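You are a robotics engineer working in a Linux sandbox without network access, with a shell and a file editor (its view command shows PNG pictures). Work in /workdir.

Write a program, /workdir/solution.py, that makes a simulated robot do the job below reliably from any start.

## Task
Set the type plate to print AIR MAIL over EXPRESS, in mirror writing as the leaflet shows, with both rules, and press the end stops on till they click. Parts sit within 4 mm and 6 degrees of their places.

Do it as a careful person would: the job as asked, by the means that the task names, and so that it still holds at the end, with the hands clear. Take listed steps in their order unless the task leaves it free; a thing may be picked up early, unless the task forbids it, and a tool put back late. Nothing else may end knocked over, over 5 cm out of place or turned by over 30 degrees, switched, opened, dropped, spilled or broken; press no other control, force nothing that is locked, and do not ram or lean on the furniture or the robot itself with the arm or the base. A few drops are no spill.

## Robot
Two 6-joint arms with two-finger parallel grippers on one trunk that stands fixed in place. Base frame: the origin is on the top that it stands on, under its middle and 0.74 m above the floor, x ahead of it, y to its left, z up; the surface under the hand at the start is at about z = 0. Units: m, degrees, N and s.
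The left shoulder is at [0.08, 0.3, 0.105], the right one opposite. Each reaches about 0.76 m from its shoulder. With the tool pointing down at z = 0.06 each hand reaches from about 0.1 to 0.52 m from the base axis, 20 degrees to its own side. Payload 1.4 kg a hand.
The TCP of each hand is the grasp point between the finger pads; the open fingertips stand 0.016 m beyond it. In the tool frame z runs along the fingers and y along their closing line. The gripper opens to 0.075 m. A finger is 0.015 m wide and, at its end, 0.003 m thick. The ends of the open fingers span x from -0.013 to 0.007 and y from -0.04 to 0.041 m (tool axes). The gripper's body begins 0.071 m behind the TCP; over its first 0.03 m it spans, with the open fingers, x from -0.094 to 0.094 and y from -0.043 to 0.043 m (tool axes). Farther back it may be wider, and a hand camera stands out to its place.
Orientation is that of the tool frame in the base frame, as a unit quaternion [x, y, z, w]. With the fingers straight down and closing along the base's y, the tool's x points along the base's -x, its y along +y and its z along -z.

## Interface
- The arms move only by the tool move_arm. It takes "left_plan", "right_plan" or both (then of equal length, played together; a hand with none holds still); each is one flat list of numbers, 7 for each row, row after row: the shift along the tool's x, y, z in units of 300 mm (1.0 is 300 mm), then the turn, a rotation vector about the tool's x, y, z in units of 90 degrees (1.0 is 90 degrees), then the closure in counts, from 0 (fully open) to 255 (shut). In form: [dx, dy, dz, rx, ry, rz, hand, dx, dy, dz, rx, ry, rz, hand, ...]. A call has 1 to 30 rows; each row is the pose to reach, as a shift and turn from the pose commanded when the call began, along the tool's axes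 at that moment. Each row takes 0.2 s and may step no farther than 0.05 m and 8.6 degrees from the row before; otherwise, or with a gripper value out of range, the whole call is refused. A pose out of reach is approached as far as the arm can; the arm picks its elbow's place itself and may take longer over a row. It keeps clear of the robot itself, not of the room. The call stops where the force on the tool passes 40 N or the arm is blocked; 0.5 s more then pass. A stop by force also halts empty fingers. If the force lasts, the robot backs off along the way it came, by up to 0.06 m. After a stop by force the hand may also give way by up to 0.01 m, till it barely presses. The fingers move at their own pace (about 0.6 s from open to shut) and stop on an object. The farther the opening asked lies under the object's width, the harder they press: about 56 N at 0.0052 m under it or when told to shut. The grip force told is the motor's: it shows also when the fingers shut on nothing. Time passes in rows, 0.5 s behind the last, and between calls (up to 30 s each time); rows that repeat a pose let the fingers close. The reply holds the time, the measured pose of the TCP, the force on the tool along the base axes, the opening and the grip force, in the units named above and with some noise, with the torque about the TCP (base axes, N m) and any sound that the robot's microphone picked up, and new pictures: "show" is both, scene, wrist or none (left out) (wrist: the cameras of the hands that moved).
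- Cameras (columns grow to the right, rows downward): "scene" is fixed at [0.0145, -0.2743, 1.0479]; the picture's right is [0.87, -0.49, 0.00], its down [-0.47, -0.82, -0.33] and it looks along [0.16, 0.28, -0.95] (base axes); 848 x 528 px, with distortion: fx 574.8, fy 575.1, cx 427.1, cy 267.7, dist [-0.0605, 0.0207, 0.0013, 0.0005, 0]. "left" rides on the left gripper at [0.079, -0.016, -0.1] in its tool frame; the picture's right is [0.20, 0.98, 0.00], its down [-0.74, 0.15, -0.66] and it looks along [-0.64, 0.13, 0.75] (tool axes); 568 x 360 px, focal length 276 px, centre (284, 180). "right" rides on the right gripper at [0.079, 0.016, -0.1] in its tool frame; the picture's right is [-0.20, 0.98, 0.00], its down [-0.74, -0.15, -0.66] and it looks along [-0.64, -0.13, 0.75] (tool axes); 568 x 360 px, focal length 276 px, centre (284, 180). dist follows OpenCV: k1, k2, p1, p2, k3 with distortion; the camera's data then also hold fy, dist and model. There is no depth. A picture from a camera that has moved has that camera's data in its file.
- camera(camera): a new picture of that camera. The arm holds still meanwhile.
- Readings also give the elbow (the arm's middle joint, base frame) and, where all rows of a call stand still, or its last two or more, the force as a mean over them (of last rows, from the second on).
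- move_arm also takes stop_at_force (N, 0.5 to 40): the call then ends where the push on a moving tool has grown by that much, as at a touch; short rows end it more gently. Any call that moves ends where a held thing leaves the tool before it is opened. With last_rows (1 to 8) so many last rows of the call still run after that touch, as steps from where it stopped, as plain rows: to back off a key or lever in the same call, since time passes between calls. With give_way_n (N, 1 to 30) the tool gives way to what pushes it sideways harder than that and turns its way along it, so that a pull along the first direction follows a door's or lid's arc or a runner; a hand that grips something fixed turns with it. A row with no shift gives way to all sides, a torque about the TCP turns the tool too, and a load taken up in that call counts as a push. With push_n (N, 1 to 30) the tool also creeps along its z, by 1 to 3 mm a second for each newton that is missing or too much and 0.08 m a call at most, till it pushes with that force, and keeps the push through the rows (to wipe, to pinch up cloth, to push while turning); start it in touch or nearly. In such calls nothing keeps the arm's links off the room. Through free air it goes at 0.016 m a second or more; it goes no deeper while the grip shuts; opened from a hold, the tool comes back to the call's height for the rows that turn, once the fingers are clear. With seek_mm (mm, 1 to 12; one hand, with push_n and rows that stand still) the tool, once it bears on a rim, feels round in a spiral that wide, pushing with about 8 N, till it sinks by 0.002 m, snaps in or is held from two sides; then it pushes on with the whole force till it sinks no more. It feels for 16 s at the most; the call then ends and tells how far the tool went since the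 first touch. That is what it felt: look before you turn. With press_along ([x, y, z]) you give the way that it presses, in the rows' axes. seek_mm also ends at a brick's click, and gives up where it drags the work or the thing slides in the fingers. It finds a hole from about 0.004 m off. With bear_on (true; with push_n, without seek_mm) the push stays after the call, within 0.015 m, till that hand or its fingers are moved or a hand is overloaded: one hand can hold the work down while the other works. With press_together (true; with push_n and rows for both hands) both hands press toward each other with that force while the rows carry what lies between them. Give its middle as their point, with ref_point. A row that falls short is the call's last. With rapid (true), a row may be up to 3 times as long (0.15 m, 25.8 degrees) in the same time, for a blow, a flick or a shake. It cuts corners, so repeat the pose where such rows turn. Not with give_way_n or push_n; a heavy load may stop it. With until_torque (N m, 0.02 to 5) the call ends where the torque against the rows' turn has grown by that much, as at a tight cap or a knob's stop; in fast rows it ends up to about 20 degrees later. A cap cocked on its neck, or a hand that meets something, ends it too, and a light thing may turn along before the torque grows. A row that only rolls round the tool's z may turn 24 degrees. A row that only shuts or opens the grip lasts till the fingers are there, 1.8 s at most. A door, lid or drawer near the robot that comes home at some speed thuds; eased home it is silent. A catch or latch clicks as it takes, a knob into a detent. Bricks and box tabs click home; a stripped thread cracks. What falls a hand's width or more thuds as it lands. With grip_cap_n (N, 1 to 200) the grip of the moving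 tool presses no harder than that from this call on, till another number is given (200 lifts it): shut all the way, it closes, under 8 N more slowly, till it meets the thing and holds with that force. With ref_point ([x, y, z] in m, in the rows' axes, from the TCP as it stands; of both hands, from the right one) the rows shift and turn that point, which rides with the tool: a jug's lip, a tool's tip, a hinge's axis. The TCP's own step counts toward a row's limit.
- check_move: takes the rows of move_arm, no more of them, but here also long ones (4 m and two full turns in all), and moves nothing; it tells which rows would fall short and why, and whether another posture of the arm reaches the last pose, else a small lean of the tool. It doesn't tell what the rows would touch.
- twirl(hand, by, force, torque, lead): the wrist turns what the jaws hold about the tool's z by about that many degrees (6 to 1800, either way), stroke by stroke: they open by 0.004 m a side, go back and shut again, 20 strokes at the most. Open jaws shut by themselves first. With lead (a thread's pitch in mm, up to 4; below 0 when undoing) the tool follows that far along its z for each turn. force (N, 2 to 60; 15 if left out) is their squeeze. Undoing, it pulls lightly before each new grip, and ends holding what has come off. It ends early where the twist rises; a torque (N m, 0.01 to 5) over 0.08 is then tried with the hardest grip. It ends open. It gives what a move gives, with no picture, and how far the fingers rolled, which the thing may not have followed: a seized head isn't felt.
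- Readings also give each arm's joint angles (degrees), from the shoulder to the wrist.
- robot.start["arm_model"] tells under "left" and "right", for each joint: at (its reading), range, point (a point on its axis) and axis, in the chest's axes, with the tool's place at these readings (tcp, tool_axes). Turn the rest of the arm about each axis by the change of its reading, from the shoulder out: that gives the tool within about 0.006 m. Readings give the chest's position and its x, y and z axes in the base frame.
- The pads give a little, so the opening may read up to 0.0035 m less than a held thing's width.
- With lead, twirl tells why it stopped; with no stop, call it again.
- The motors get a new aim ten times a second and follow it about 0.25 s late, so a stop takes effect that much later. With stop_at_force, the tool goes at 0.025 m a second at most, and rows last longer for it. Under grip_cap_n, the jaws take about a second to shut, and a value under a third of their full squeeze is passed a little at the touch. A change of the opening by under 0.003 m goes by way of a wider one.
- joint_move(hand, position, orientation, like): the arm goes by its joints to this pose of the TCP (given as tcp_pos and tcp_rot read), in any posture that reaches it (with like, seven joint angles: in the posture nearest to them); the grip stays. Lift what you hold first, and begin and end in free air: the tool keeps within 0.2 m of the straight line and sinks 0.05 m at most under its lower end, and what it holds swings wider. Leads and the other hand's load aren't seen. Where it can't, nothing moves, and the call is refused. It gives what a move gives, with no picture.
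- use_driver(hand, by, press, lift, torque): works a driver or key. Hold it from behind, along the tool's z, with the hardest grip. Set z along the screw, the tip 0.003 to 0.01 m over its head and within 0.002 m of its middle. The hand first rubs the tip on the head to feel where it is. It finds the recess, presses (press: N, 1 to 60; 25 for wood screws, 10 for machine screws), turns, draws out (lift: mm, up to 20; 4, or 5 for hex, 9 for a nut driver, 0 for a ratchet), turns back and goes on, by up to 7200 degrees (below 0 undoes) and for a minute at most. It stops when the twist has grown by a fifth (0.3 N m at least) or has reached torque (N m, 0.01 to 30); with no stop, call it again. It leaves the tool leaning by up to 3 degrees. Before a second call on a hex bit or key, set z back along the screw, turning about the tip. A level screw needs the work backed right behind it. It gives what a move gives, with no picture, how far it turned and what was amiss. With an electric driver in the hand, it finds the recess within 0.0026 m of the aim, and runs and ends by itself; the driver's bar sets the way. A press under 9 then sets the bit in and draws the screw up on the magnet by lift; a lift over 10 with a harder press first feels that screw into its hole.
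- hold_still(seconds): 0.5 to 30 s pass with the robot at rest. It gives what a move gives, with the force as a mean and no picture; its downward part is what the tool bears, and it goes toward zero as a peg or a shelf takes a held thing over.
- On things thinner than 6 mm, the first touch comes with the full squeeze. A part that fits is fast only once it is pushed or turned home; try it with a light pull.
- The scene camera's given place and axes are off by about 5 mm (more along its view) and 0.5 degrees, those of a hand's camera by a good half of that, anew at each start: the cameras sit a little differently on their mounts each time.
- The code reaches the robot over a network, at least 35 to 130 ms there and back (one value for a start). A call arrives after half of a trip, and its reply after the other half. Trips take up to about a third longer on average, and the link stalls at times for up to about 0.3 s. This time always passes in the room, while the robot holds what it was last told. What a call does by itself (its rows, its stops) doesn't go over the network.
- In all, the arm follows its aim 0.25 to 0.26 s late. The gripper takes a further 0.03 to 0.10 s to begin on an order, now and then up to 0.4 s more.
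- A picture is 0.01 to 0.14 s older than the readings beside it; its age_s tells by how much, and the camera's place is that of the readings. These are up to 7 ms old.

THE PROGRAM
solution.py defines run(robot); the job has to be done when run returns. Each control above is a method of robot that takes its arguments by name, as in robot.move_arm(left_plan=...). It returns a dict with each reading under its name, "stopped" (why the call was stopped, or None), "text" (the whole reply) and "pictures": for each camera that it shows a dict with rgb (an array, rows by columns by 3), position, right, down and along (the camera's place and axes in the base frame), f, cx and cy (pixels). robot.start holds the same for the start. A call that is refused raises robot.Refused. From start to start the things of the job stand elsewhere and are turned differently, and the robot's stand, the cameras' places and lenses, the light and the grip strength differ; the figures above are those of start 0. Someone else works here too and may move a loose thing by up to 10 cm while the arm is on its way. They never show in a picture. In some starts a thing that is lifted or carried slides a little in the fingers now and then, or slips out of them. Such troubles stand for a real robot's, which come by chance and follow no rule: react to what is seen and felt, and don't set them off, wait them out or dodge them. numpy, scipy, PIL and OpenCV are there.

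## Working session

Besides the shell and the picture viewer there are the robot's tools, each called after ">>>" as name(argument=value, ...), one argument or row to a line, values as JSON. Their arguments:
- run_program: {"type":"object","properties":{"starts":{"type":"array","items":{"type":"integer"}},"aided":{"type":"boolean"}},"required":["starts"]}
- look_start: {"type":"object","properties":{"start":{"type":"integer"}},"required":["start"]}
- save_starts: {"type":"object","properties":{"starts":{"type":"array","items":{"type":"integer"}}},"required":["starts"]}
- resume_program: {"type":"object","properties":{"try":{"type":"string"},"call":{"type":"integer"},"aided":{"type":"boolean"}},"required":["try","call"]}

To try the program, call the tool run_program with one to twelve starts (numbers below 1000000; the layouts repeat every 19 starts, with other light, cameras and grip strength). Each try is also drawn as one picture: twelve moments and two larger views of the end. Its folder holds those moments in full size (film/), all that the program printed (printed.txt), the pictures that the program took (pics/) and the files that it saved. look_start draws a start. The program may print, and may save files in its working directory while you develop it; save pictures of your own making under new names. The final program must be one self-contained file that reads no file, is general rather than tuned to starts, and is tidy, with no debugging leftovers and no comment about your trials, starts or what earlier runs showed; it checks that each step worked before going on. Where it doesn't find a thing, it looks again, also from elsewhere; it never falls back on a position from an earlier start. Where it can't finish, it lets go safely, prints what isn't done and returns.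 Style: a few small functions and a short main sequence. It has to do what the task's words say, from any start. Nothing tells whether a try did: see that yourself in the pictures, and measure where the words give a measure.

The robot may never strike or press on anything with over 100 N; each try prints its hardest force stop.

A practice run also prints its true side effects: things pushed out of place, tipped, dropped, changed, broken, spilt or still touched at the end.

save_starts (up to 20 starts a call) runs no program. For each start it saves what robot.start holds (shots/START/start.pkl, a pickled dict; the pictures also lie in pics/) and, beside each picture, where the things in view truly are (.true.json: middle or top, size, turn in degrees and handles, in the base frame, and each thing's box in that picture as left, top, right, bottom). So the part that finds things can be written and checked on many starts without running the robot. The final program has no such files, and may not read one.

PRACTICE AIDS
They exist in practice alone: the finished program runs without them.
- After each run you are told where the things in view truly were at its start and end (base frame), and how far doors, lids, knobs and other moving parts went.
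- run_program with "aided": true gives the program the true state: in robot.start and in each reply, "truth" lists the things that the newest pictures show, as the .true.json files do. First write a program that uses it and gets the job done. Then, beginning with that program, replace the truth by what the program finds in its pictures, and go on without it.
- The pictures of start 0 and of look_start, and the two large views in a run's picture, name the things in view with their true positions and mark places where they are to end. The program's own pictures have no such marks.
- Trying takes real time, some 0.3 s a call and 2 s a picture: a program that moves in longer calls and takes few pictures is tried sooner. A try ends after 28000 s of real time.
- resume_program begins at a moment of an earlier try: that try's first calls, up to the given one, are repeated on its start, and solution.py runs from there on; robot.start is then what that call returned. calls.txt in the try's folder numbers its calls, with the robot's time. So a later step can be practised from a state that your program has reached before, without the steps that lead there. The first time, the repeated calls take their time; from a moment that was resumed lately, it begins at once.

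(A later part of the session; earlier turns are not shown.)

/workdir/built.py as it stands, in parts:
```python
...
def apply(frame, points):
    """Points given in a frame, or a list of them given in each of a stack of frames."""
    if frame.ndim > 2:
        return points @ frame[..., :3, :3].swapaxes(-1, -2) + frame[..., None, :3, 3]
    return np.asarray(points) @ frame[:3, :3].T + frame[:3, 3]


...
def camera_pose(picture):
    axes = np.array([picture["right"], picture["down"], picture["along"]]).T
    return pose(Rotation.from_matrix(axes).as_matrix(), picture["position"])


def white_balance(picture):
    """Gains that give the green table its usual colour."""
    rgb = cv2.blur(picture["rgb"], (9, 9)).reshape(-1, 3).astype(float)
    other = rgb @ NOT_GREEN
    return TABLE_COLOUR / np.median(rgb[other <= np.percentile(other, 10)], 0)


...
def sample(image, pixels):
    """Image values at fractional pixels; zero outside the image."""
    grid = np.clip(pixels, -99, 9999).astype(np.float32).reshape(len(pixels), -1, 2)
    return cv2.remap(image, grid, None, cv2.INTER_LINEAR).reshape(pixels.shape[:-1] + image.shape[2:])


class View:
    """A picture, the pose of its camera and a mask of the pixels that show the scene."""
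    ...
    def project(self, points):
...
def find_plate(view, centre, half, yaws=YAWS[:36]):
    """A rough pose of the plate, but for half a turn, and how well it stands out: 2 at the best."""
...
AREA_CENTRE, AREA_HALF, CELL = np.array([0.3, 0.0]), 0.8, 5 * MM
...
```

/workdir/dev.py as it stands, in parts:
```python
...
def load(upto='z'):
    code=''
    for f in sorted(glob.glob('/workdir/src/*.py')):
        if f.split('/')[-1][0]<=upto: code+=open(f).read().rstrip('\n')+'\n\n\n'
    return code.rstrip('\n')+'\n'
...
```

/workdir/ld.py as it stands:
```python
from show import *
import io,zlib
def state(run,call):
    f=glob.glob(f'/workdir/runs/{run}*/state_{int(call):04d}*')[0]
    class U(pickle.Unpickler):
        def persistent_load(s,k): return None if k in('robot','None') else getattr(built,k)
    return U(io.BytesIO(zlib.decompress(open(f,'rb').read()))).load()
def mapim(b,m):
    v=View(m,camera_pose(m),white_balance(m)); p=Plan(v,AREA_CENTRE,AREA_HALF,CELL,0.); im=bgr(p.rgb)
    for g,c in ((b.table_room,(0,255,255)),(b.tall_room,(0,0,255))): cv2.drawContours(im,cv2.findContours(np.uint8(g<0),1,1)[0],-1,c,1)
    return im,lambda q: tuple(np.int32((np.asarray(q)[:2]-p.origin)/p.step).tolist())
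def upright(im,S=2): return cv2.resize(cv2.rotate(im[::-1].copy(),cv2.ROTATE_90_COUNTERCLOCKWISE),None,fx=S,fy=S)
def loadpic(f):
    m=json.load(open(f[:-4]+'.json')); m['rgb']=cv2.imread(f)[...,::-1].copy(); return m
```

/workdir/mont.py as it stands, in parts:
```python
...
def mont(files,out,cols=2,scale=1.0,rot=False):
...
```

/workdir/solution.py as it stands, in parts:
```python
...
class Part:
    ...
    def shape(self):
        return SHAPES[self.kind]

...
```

View /workdir/v/m.png

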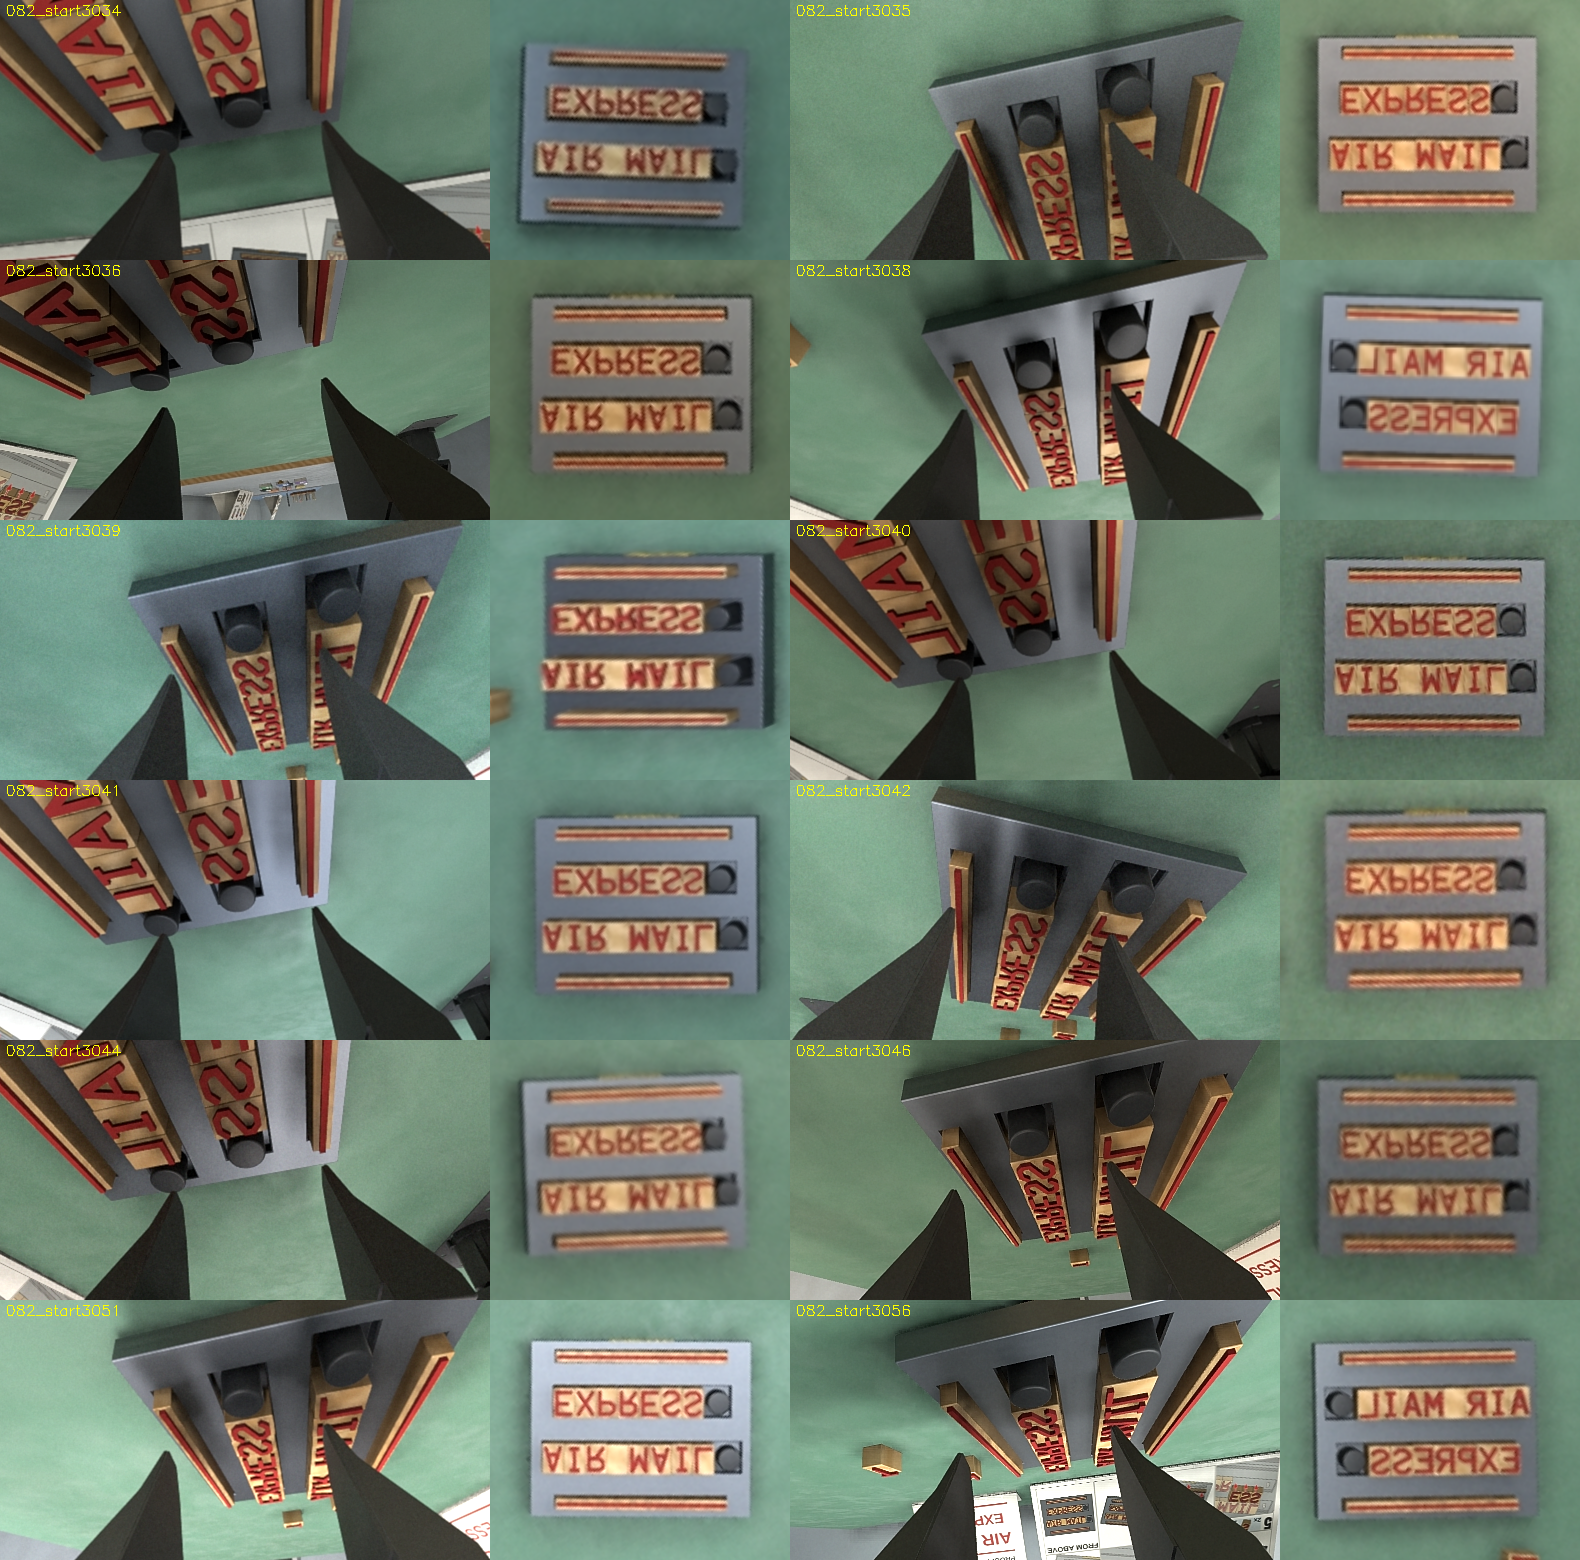

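View /workdir/runs/082_start3044/film.png

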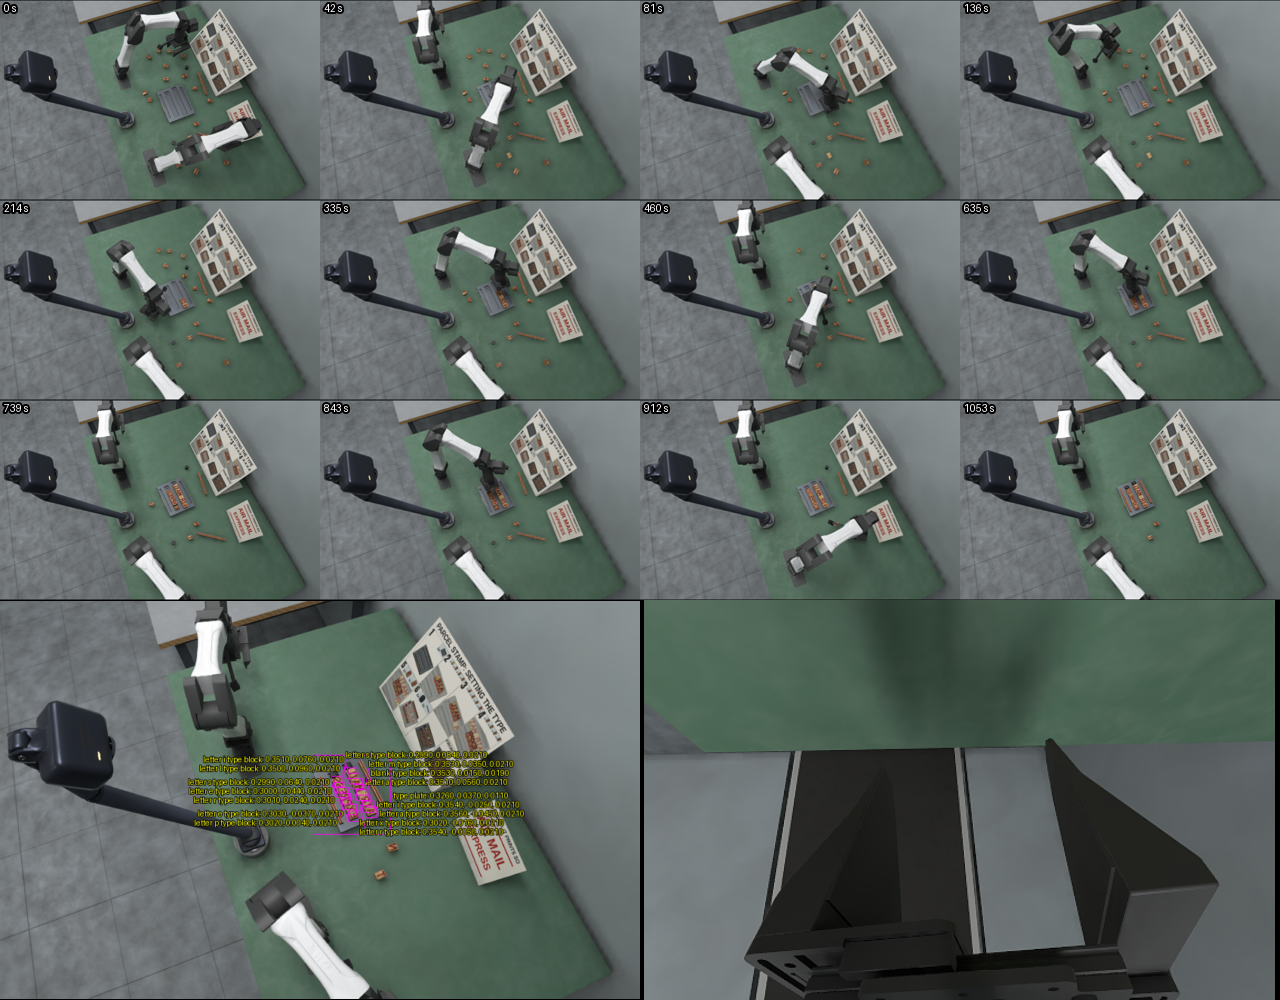

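```bash
cd /workdir && cat fin2.py; cat runs/082_start3044/printed.txt; ls runs/082_start3044/film; python3 -c "
from PIL import Image
print(Image.open('v/m.png').size)"
```

```text
from ld import *
ims=[]
for pat in sys.argv[1:]:
  for d in sorted(glob.glob(f'runs/{pat}*')):
    P=sorted(glob.glob(d+'/pics/*.png'),key=lambda p:int(p.split('/')[-1].split('_')[0])); W=[p for p in P if 'scene' not in p][-1]; S=[p for p in P if 'scene' in p][-1]
    a=cv2.imread(W)[:260,40:530]; m=loadpic(S)
    v=View(m,camera_pose(m),white_balance(m)); F=find_plate(v,AREA_CENTRE,.55)[0]
    g=np.stack(np.meshgrid(np.linspace(-.14,.14,300),np.linspace(.12,-.12,260),[.025]),-1)[:,:,0]
    b=bgr(sample(np.float32(m['rgb']),v.project(apply(F,g)))*1.2)
    im=np.hstack([bgr(a[...,::-1]*1.25),b]); cv2.putText(im,d.split('/')[-1],(5,15),0,.5,(0,255,255)); ims.append(im)
mont(ims,'v/m.png',2)
Setback: the part does not go in.
Setback: the part does not go in.
Setback: the part does not go in.
The plate is set.
00_0s.png
01_42s.png
02_81s.png
03_136s.png
04_214s.png
05_335s.png
06_460s.png
07_635s.png
08_739s.png
09_843s.png
10_912s.png
11_1053s.png
(1580, 1560)
```

```bash
cd /workdir && cat > pl3044.py <<'E'
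from ld import *
d='runs/082_start3044'
P=sorted(glob.glob(d+'/pics/*scene.png'),key=lambda p:int(p.split('/')[-1].split('_')[0]))
print(len(P))
for S in P[:14]:
    m=loadpic(S)
    try:
        v=View(m,camera_pose(m),white_balance(m)); r=find_plate(v,AREA_CENTRE,.55); F=r[0]
        print(S.split('/')[-1],np.round(F[:3,3],4),round(float(np.degrees(np.arctan2(F[1,0],F[0,0]))),1),[np.round(x,2) for x in r[1:] if np.isscalar(x)])
    except Exception as e: print(S,e)
E
python3 pl3044.py; head -90 runs/082_start3044/calls.txt | cut -c1-150; ls runs/082_start3044/pics | grep png | head -50
```

```text
10
000_scene.png [0.3 0.  0. ] 90.0 [np.float32(1.97)]
006_scene.png [0.3 0.  0. ] 90.0 [np.float32(1.99)]
012_scene.png [0.3 0.  0. ] 90.0 [np.float32(2.0)]
430_scene.png [0.32 0.04 0.  ] 90.0 [np.float32(1.2)]
441_scene.png [0.32 0.04 0.  ] 90.0 [np.float32(1.93)]
470_scene.png [0.32 0.04 0.  ] 90.0 [np.float32(1.55)]
481_scene.png [0.32 0.04 0.  ] 90.0 [np.float32(1.93)]
511_scene.png [0.32 0.04 0.  ] 90.0 [np.float32(1.7)]
522_scene.png [0.32 0.04 0.  ] 90.0 [np.float32(1.93)]
623_scene.png [0.32 0.04 0.  ] 90.0 [np.float32(1.87)]
1 2.5 s joint_move
2 4.0 s move_arm
3 4.8 s joint_move
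4 6.2 s move_arm
5 6.3 s camera
6 8.7 s move_arm
7 11.5 s move_arm
8 12.3 s move_arm
9 15.1 s move_arm
10 15.2 s camera
11 23.4 s move_arm
12 25.9 s move_arm
13 29.1 s move_arm
14 31.2 s move_arm
15 35.3 s move_arm
16 41.9 s move_arm
17 43.1 s move_arm
18 45.5 s move_arm
19 48.7 s move_arm
20 51.9 s move_arm
21 56.1 s move_arm
22 56.2 s check_move
23 56.3 s check_move
24 62.9 s move_arm
25 65.1 s move_arm
26 66.5 s move_arm
27 68.0 s move_arm
28 69.6 s move_arm
29 72.5 s move_arm
30 74.1 s move_arm
31 75.6 s move_arm
32 78.2 s move_arm
33 79.1 s move_arm
34 80.7 s move_arm
35 82.0 s move_arm
36 83.4 s move_arm
37 84.8 s move_arm
38 86.4 s move_arm
39 89.5 s move_arm
40 93.7 s move_arm
41 93.8 s check_move
42 93.8 s check_move
43 96.5 s move_arm
44 98.4 s move_arm
45 99.8 s move_arm
46 101.3 s move_arm
47 102.9 s move_arm
48 107.9 s move_arm
49 109.4 s move_arm
50 110.9 s move_arm
51 113.4 s move_arm
52 114.2 s move_arm
53 115.9 s move_arm
54 117.3 s move_arm
55 118.6 s move_arm
56 120.0 s move_arm
57 121.6 s move_arm
58 124.2 s move_arm
59 128.2 s move_arm
60 128.3 s check_move
61 128.4 s check_move
62 131.2 s move_arm
63 133.3 s move_arm
64 134.7 s move_arm
65 136.2 s move_arm
66 137.8 s move_arm
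67 142.2 s move_arm
68 143.9 s move_arm
69 145.4 s move_arm
70 146.7 s move_arm
71 147.9 s move_arm
72 149.2 s move_arm
73 151.8 s move_arm
74 152.7 s move_arm
75 154.3 s move_arm
76 155.8 s move_arm
77 157.2 s move_arm
78 158.6 s move_arm
79 160.2 s move_arm
80 165.8 s move_arm
81 169.8 s move_arm
82 169.9 s check_move
83 170.0 s check_move
84 173.2 s move_arm
85 175.2 s move_arm
86 176.6 s move_arm
87 178.1 s move_arm
88 179.7 s move_arm
89 186.3 s move_arm
90 187.1 s move_arm
000_left.png
000_right.png
000_scene.png
006_scene.png
012_scene.png
013_left.png
015_left.png
016_left.png
023_right.png
024_right.png
025_right.png
032_left.png
034_left.png
035_left.png
038_left.png
039_left.png
040_left.png
042_left.png
043_left.png
044_left.png
045_left.png
047_left.png
050_left.png
057_right.png
058_right.png
059_right.png
062_right.png
063_right.png
065_right.png
066_right.png
067_right.png
068_right.png
070_right.png
071_right.png
074_right.png
081_left.png
082_left.png
083_left.png
086_left.png
087_left.png
088_left.png
090_left.png
091_left.png
092_left.png
093_left.png
094_left.png
096_left.png
097_left.png
098_left.png
101_left.png
```

```bash
cd /workdir && grep -n -i "click" solution.py | head -20; for d in runs/082_*; do echo "$d: $(grep -c -i click $d/calls.txt) | $(tr '\n' ' ' < $d/printed.txt)"; done; grep -n -E "open\(|np\.load|imwrite|pickle|truth|TODO|debug|trace" solution.py; python3 -m pyflakes solution.py 2>/dev/null | head
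```

```text
1833:        """Lower the held end stop over its pin and press it home; whether it clicked."""
runs/082_start3034: 0 | Setback: the part is not the one expected. The plate is set. 
runs/082_start3035: 0 | The plate is set. 
runs/082_start3036: 0 | Setback: the part has moved. The plate is set. 
runs/082_start3038: 0 | Setback: the part has slipped out. The plate is set. 
runs/082_start3039: 0 | Setback: the part is not where it was. Setback: the part is not where it was. Setback: the part is not where it was. Setback: the part has moved. Setback: the part has moved. Setback: the rule has slid in the fingers. The plate is set. 
runs/082_start3040: 0 | The plate is set. 
runs/082_start3041: 0 | The plate is set. 
runs/082_start3042: 0 | The plate is set. 
runs/082_start3044: 0 | Setback: the part does not go in. Setback: the part does not go in. Setback: the part does not go in. The plate is set. 
runs/082_start3046: 0 | Setback: the part is not the one expected. The plate is set. 
runs/082_start3051: 0 | Setback: the part has slipped out. Setback: the way is blocked. Setback: the part has slipped out. The plate is set. 
runs/082_start3056: 0 | Setback: the part has slipped out. Setback: the part is out of reach. Setback: the part has slid in the fingers. Setback: the part has slipped out. Setback: the part is not the one expected. The plate is set. 
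```

```bash
cd /workdir && python3 - <<'E'
import cv2,numpy as np,glob
F=sorted(glob.glob('runs/082_start3044/film/*.png'))
ims=[]
for f in F[:9]:
    a=cv2.imread(f); h,w=a.shape[:2]
    c=a[int(.25*h):int(.75*h),int(.38*w):int(.72*w)]
    c=cv2.resize(c,(520,int(520*c.shape[0]/c.shape[1])))
    cv2.putText(c,f.split('/')[-1],(5,18),0,.6,(0,255,255),2)
    for x in range(0,520,65): cv2.line(c,(x,0),(x,c.shape[0]),(255,255,0),1)
    for y in range(0,c.shape[0],65): cv2.line(c,(0,y),(520,y),(255,255,0),1)
    ims.append(c)
cv2.imwrite('v/p3044.png',np.vstack([np.hstack(ims[i:i+3]) for i in (0,3,6)]))
E
sed -n 1825,1875p solution.py
```

```text
            closed, down = miss[0] > -1.0 * MM, miss[2] < 3 * MM
            if closed and down or miss[2] > 5.5 * MM:
                break
            step = self.plate[:3, 0] * (2 * MM - miss[0]) * (not closed) - UP * max(miss[2], 0)
            self.send([shift(*step) @ self.command], step=2 * MM, rest=1, look=True)
        return down and abs(miss[1]) < 2 * MM

    def press_on(self, slot):
        """Lower the held end stop over its pin and press it home; whether it clicked."""
        if not self.aim(raised(slot, 17 * MM), [1.2 * MM, 1.2 * MM, 2.5 * MM, 0.03, 0.03, 1]):
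            return False
        above_tip = self.bring(raised(slot, 5 * MM), 2 * MM)[2] + 5 * MM - PIN_HEIGHT
        if above_tip > -3 * MM:
            self.correct_range(above_tip if above_tip < 4 * MM else 0)
            return False
        for force in (22, 32):
            self.send([], rest=5, push_n=force, seek_mm=2, press_along=(self.tool[:3, :3].T @ -UP).tolist(), look=True)
            if "snap" in self.reply["text"]:
                return True
        return False

    def correct_range(self, too_high):
        """A touch has shown the held part to be lower than it seems: it lies farther along the line of sight."""
        sight = self.hold[:3, 3] - self.mount[:3, 3]
        farther = shift(*sight * too_high / -(self.tool[2, :3] @ sight))
        self.hold, self.grasp = farther @ self.hold, farther @ self.grasp

    def entry(self, slot):
        """Where the held part goes down: a block leaves a gap to its neighbour."""
        if self.held.kind not in BLOCK_KINDS:
            return slot
        line = [part.place[0] - PITCH for part in self.bench.placed if abs(part.place[1] - slot[1, 3]) < 10 * MM]
        return shift(min(line + [slot[0, 3]]) - 5 * MM, *slot[1:3, 3])

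    def set_in(self, slot):
        entry, block = self.entry(slot), self.held.kind in BLOCK_KINDS
        self.travel(raised(self.bench.plate @ entry @ inv(self.hold), HOVER - 5 * MM))
        self.miss(raised(entry, HOVER))
        seat = self.press_on if self.held.kind == "stop" else self.sink
        for nudge in NUDGES[:5 if block else None]:
            self.aim(raised(entry, 27 * MM), [2 * MM, 2 * MM, 3 * MM, 1, 1, 1])
            if seat(entry @ shift(*nudge)) and (not block or self.close_up(slot)):
                break
            self.rise(20 * MM, step=8 * MM)
        else:
            raise Setback("the part does not go in")
        self.held.frame = slot
        self.bench.placed.append(self.let_go())
        if block:
            self.check_seat()
```

View /workdir/v/p3044.png

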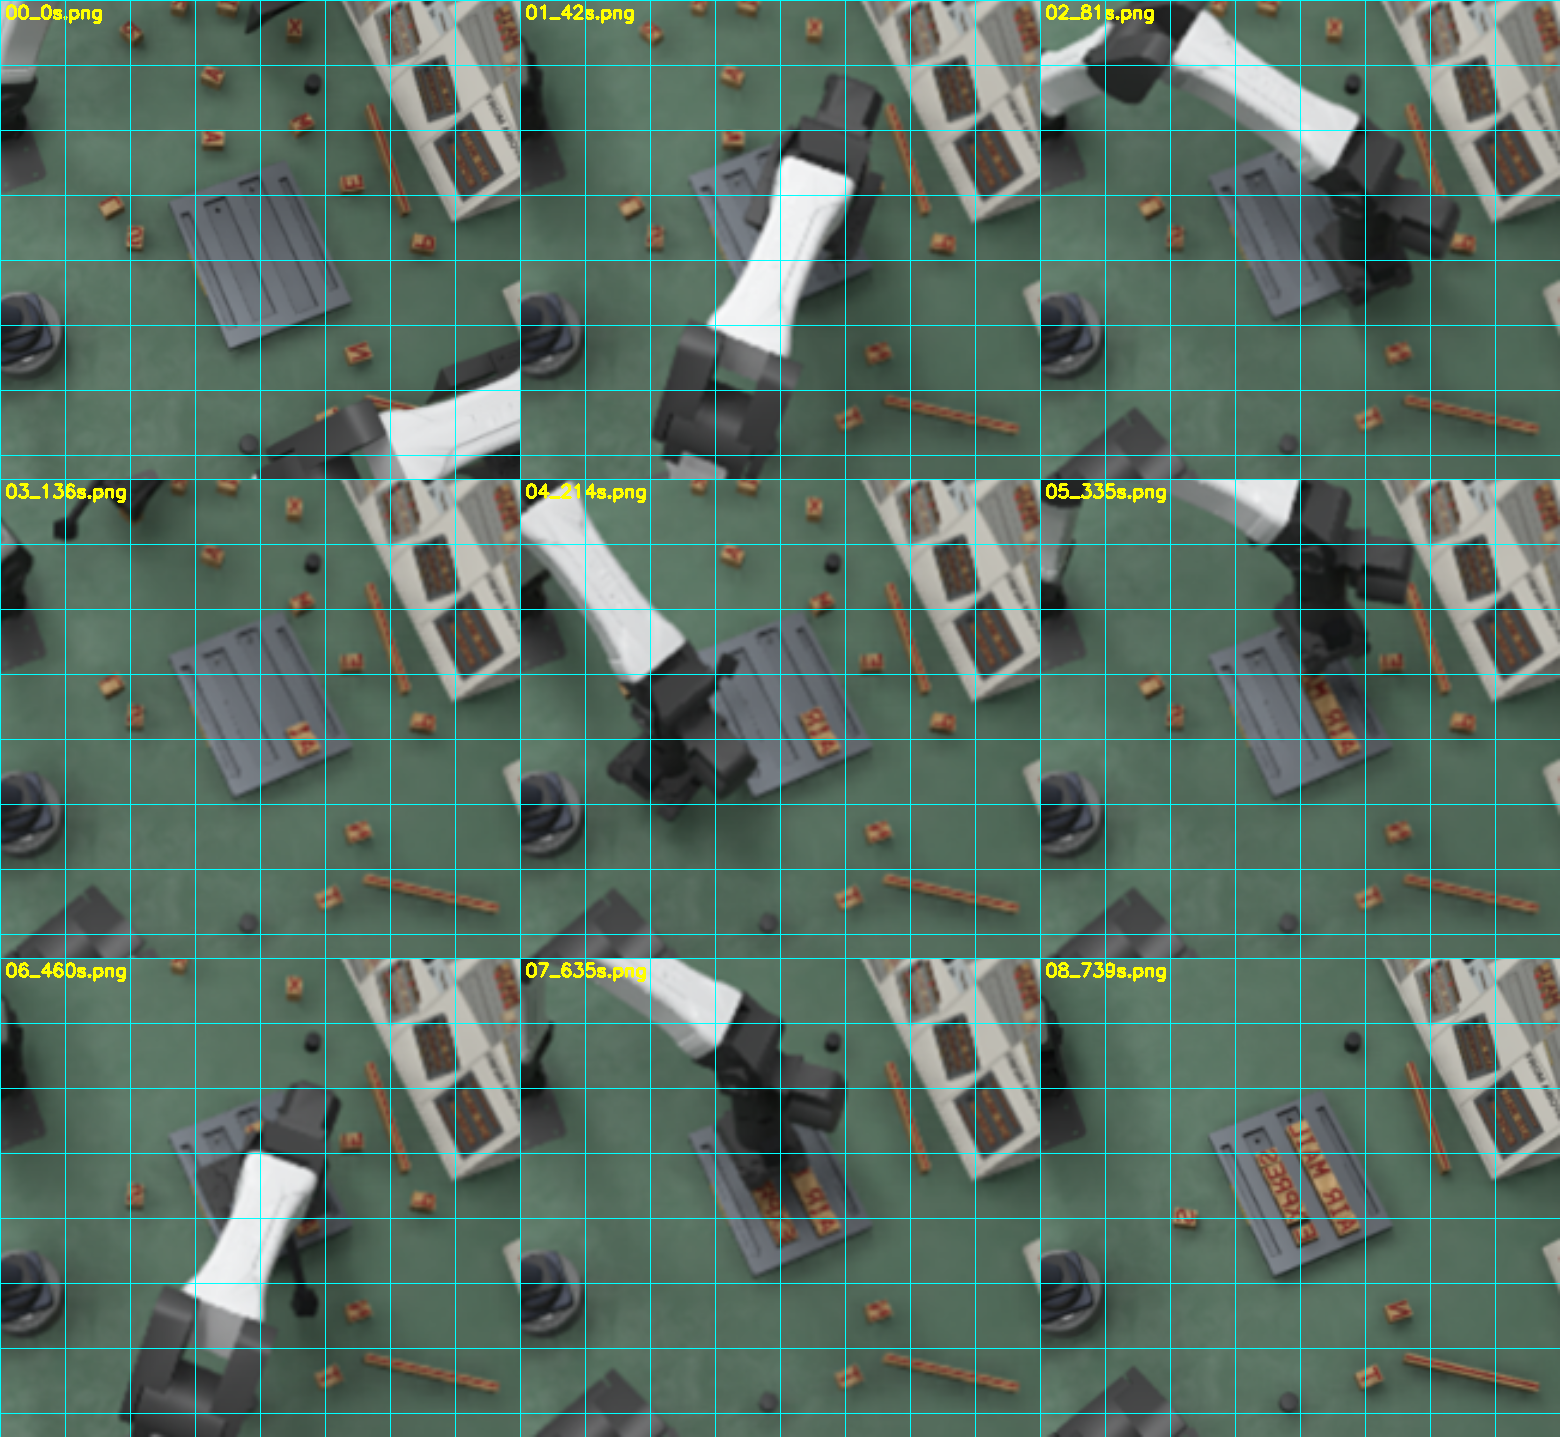

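```bash
cd /workdir && python3 - <<'E'
from ld import *
import json
d='runs/082_start3044/pics/'
for n in ['013_left','015_left','016_left','023_right','024_right','025_right','032_left','034_left']:
    j=json.load(open(d+n+'.json'))
    p=j.get('position'); print(n,np.round(p,3),np.round(j.get('along'),2))
ims=[]
for n in ['013_left','015_left','016_left','023_right','024_right','025_right']:
    a=cv2.imread(d+n+'.png'); cv2.putText(a,n,(5,15),0,.5,(0,255,255)); ims.append(a)
m=loadpic(d+'623_scene.png')
v=View(m,camera_pose(m),white_balance(m)); F=find_plate(v,AREA_CENTRE,.55)[0]
g=np.stack(np.meshgrid(np.linspace(.14,-.14,568),np.linspace(-.089,.089,360),[.025]),-1)[:,:,0]
ims.append(bgr(sample(np.float32(m['rgb']),v.project(apply(F,g)))*1.2))
P=sorted(glob.glob(d+'*.png'),key=lambda p:int(p.split('/')[-1].split('_')[0])); W=[p for p in P if 'scene' not in p]
ims+= [cv2.imread(W[-1]),cv2.imread(W[-2])]
mont(ims,'v/q.png',3)
E
```

```text
013_left [0.2  0.1  0.19] [ 0.62 -0.56 -0.55]
015_left [0.2  0.03 0.2 ] [ 0.61 -0.15 -0.78]
016_left [0.28 0.12 0.18] [ 0.16 -0.64 -0.75]
023_right [ 0.22 -0.06  0.19] [ 0.6   0.58 -0.55]
024_right [ 0.29 -0.07  0.19] [ 0.23  0.66 -0.71]
025_right [0.2  0.01 0.18] [ 0.68  0.18 -0.71]
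032_left [0.36 0.27 0.15] [-0.3  -0.81 -0.51]
034_left [0.35 0.27 0.12] [-0.27 -0.81 -0.51]
```

View /workdir/v/q.png

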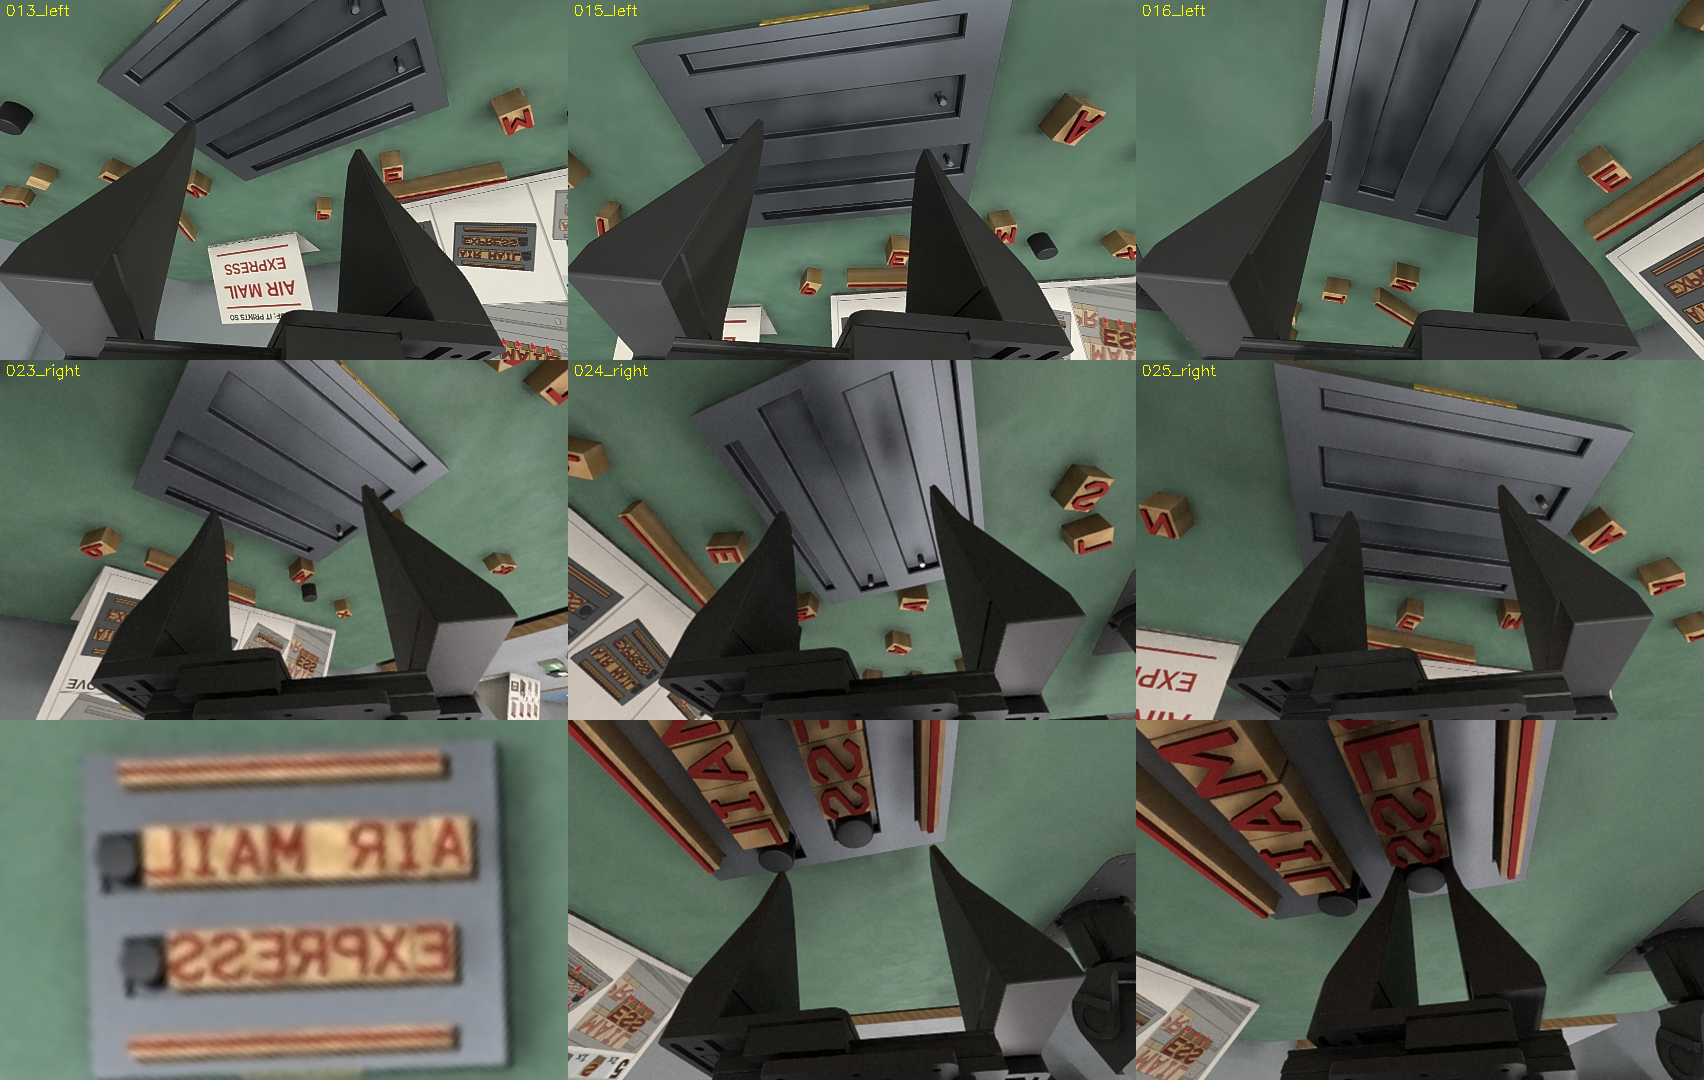

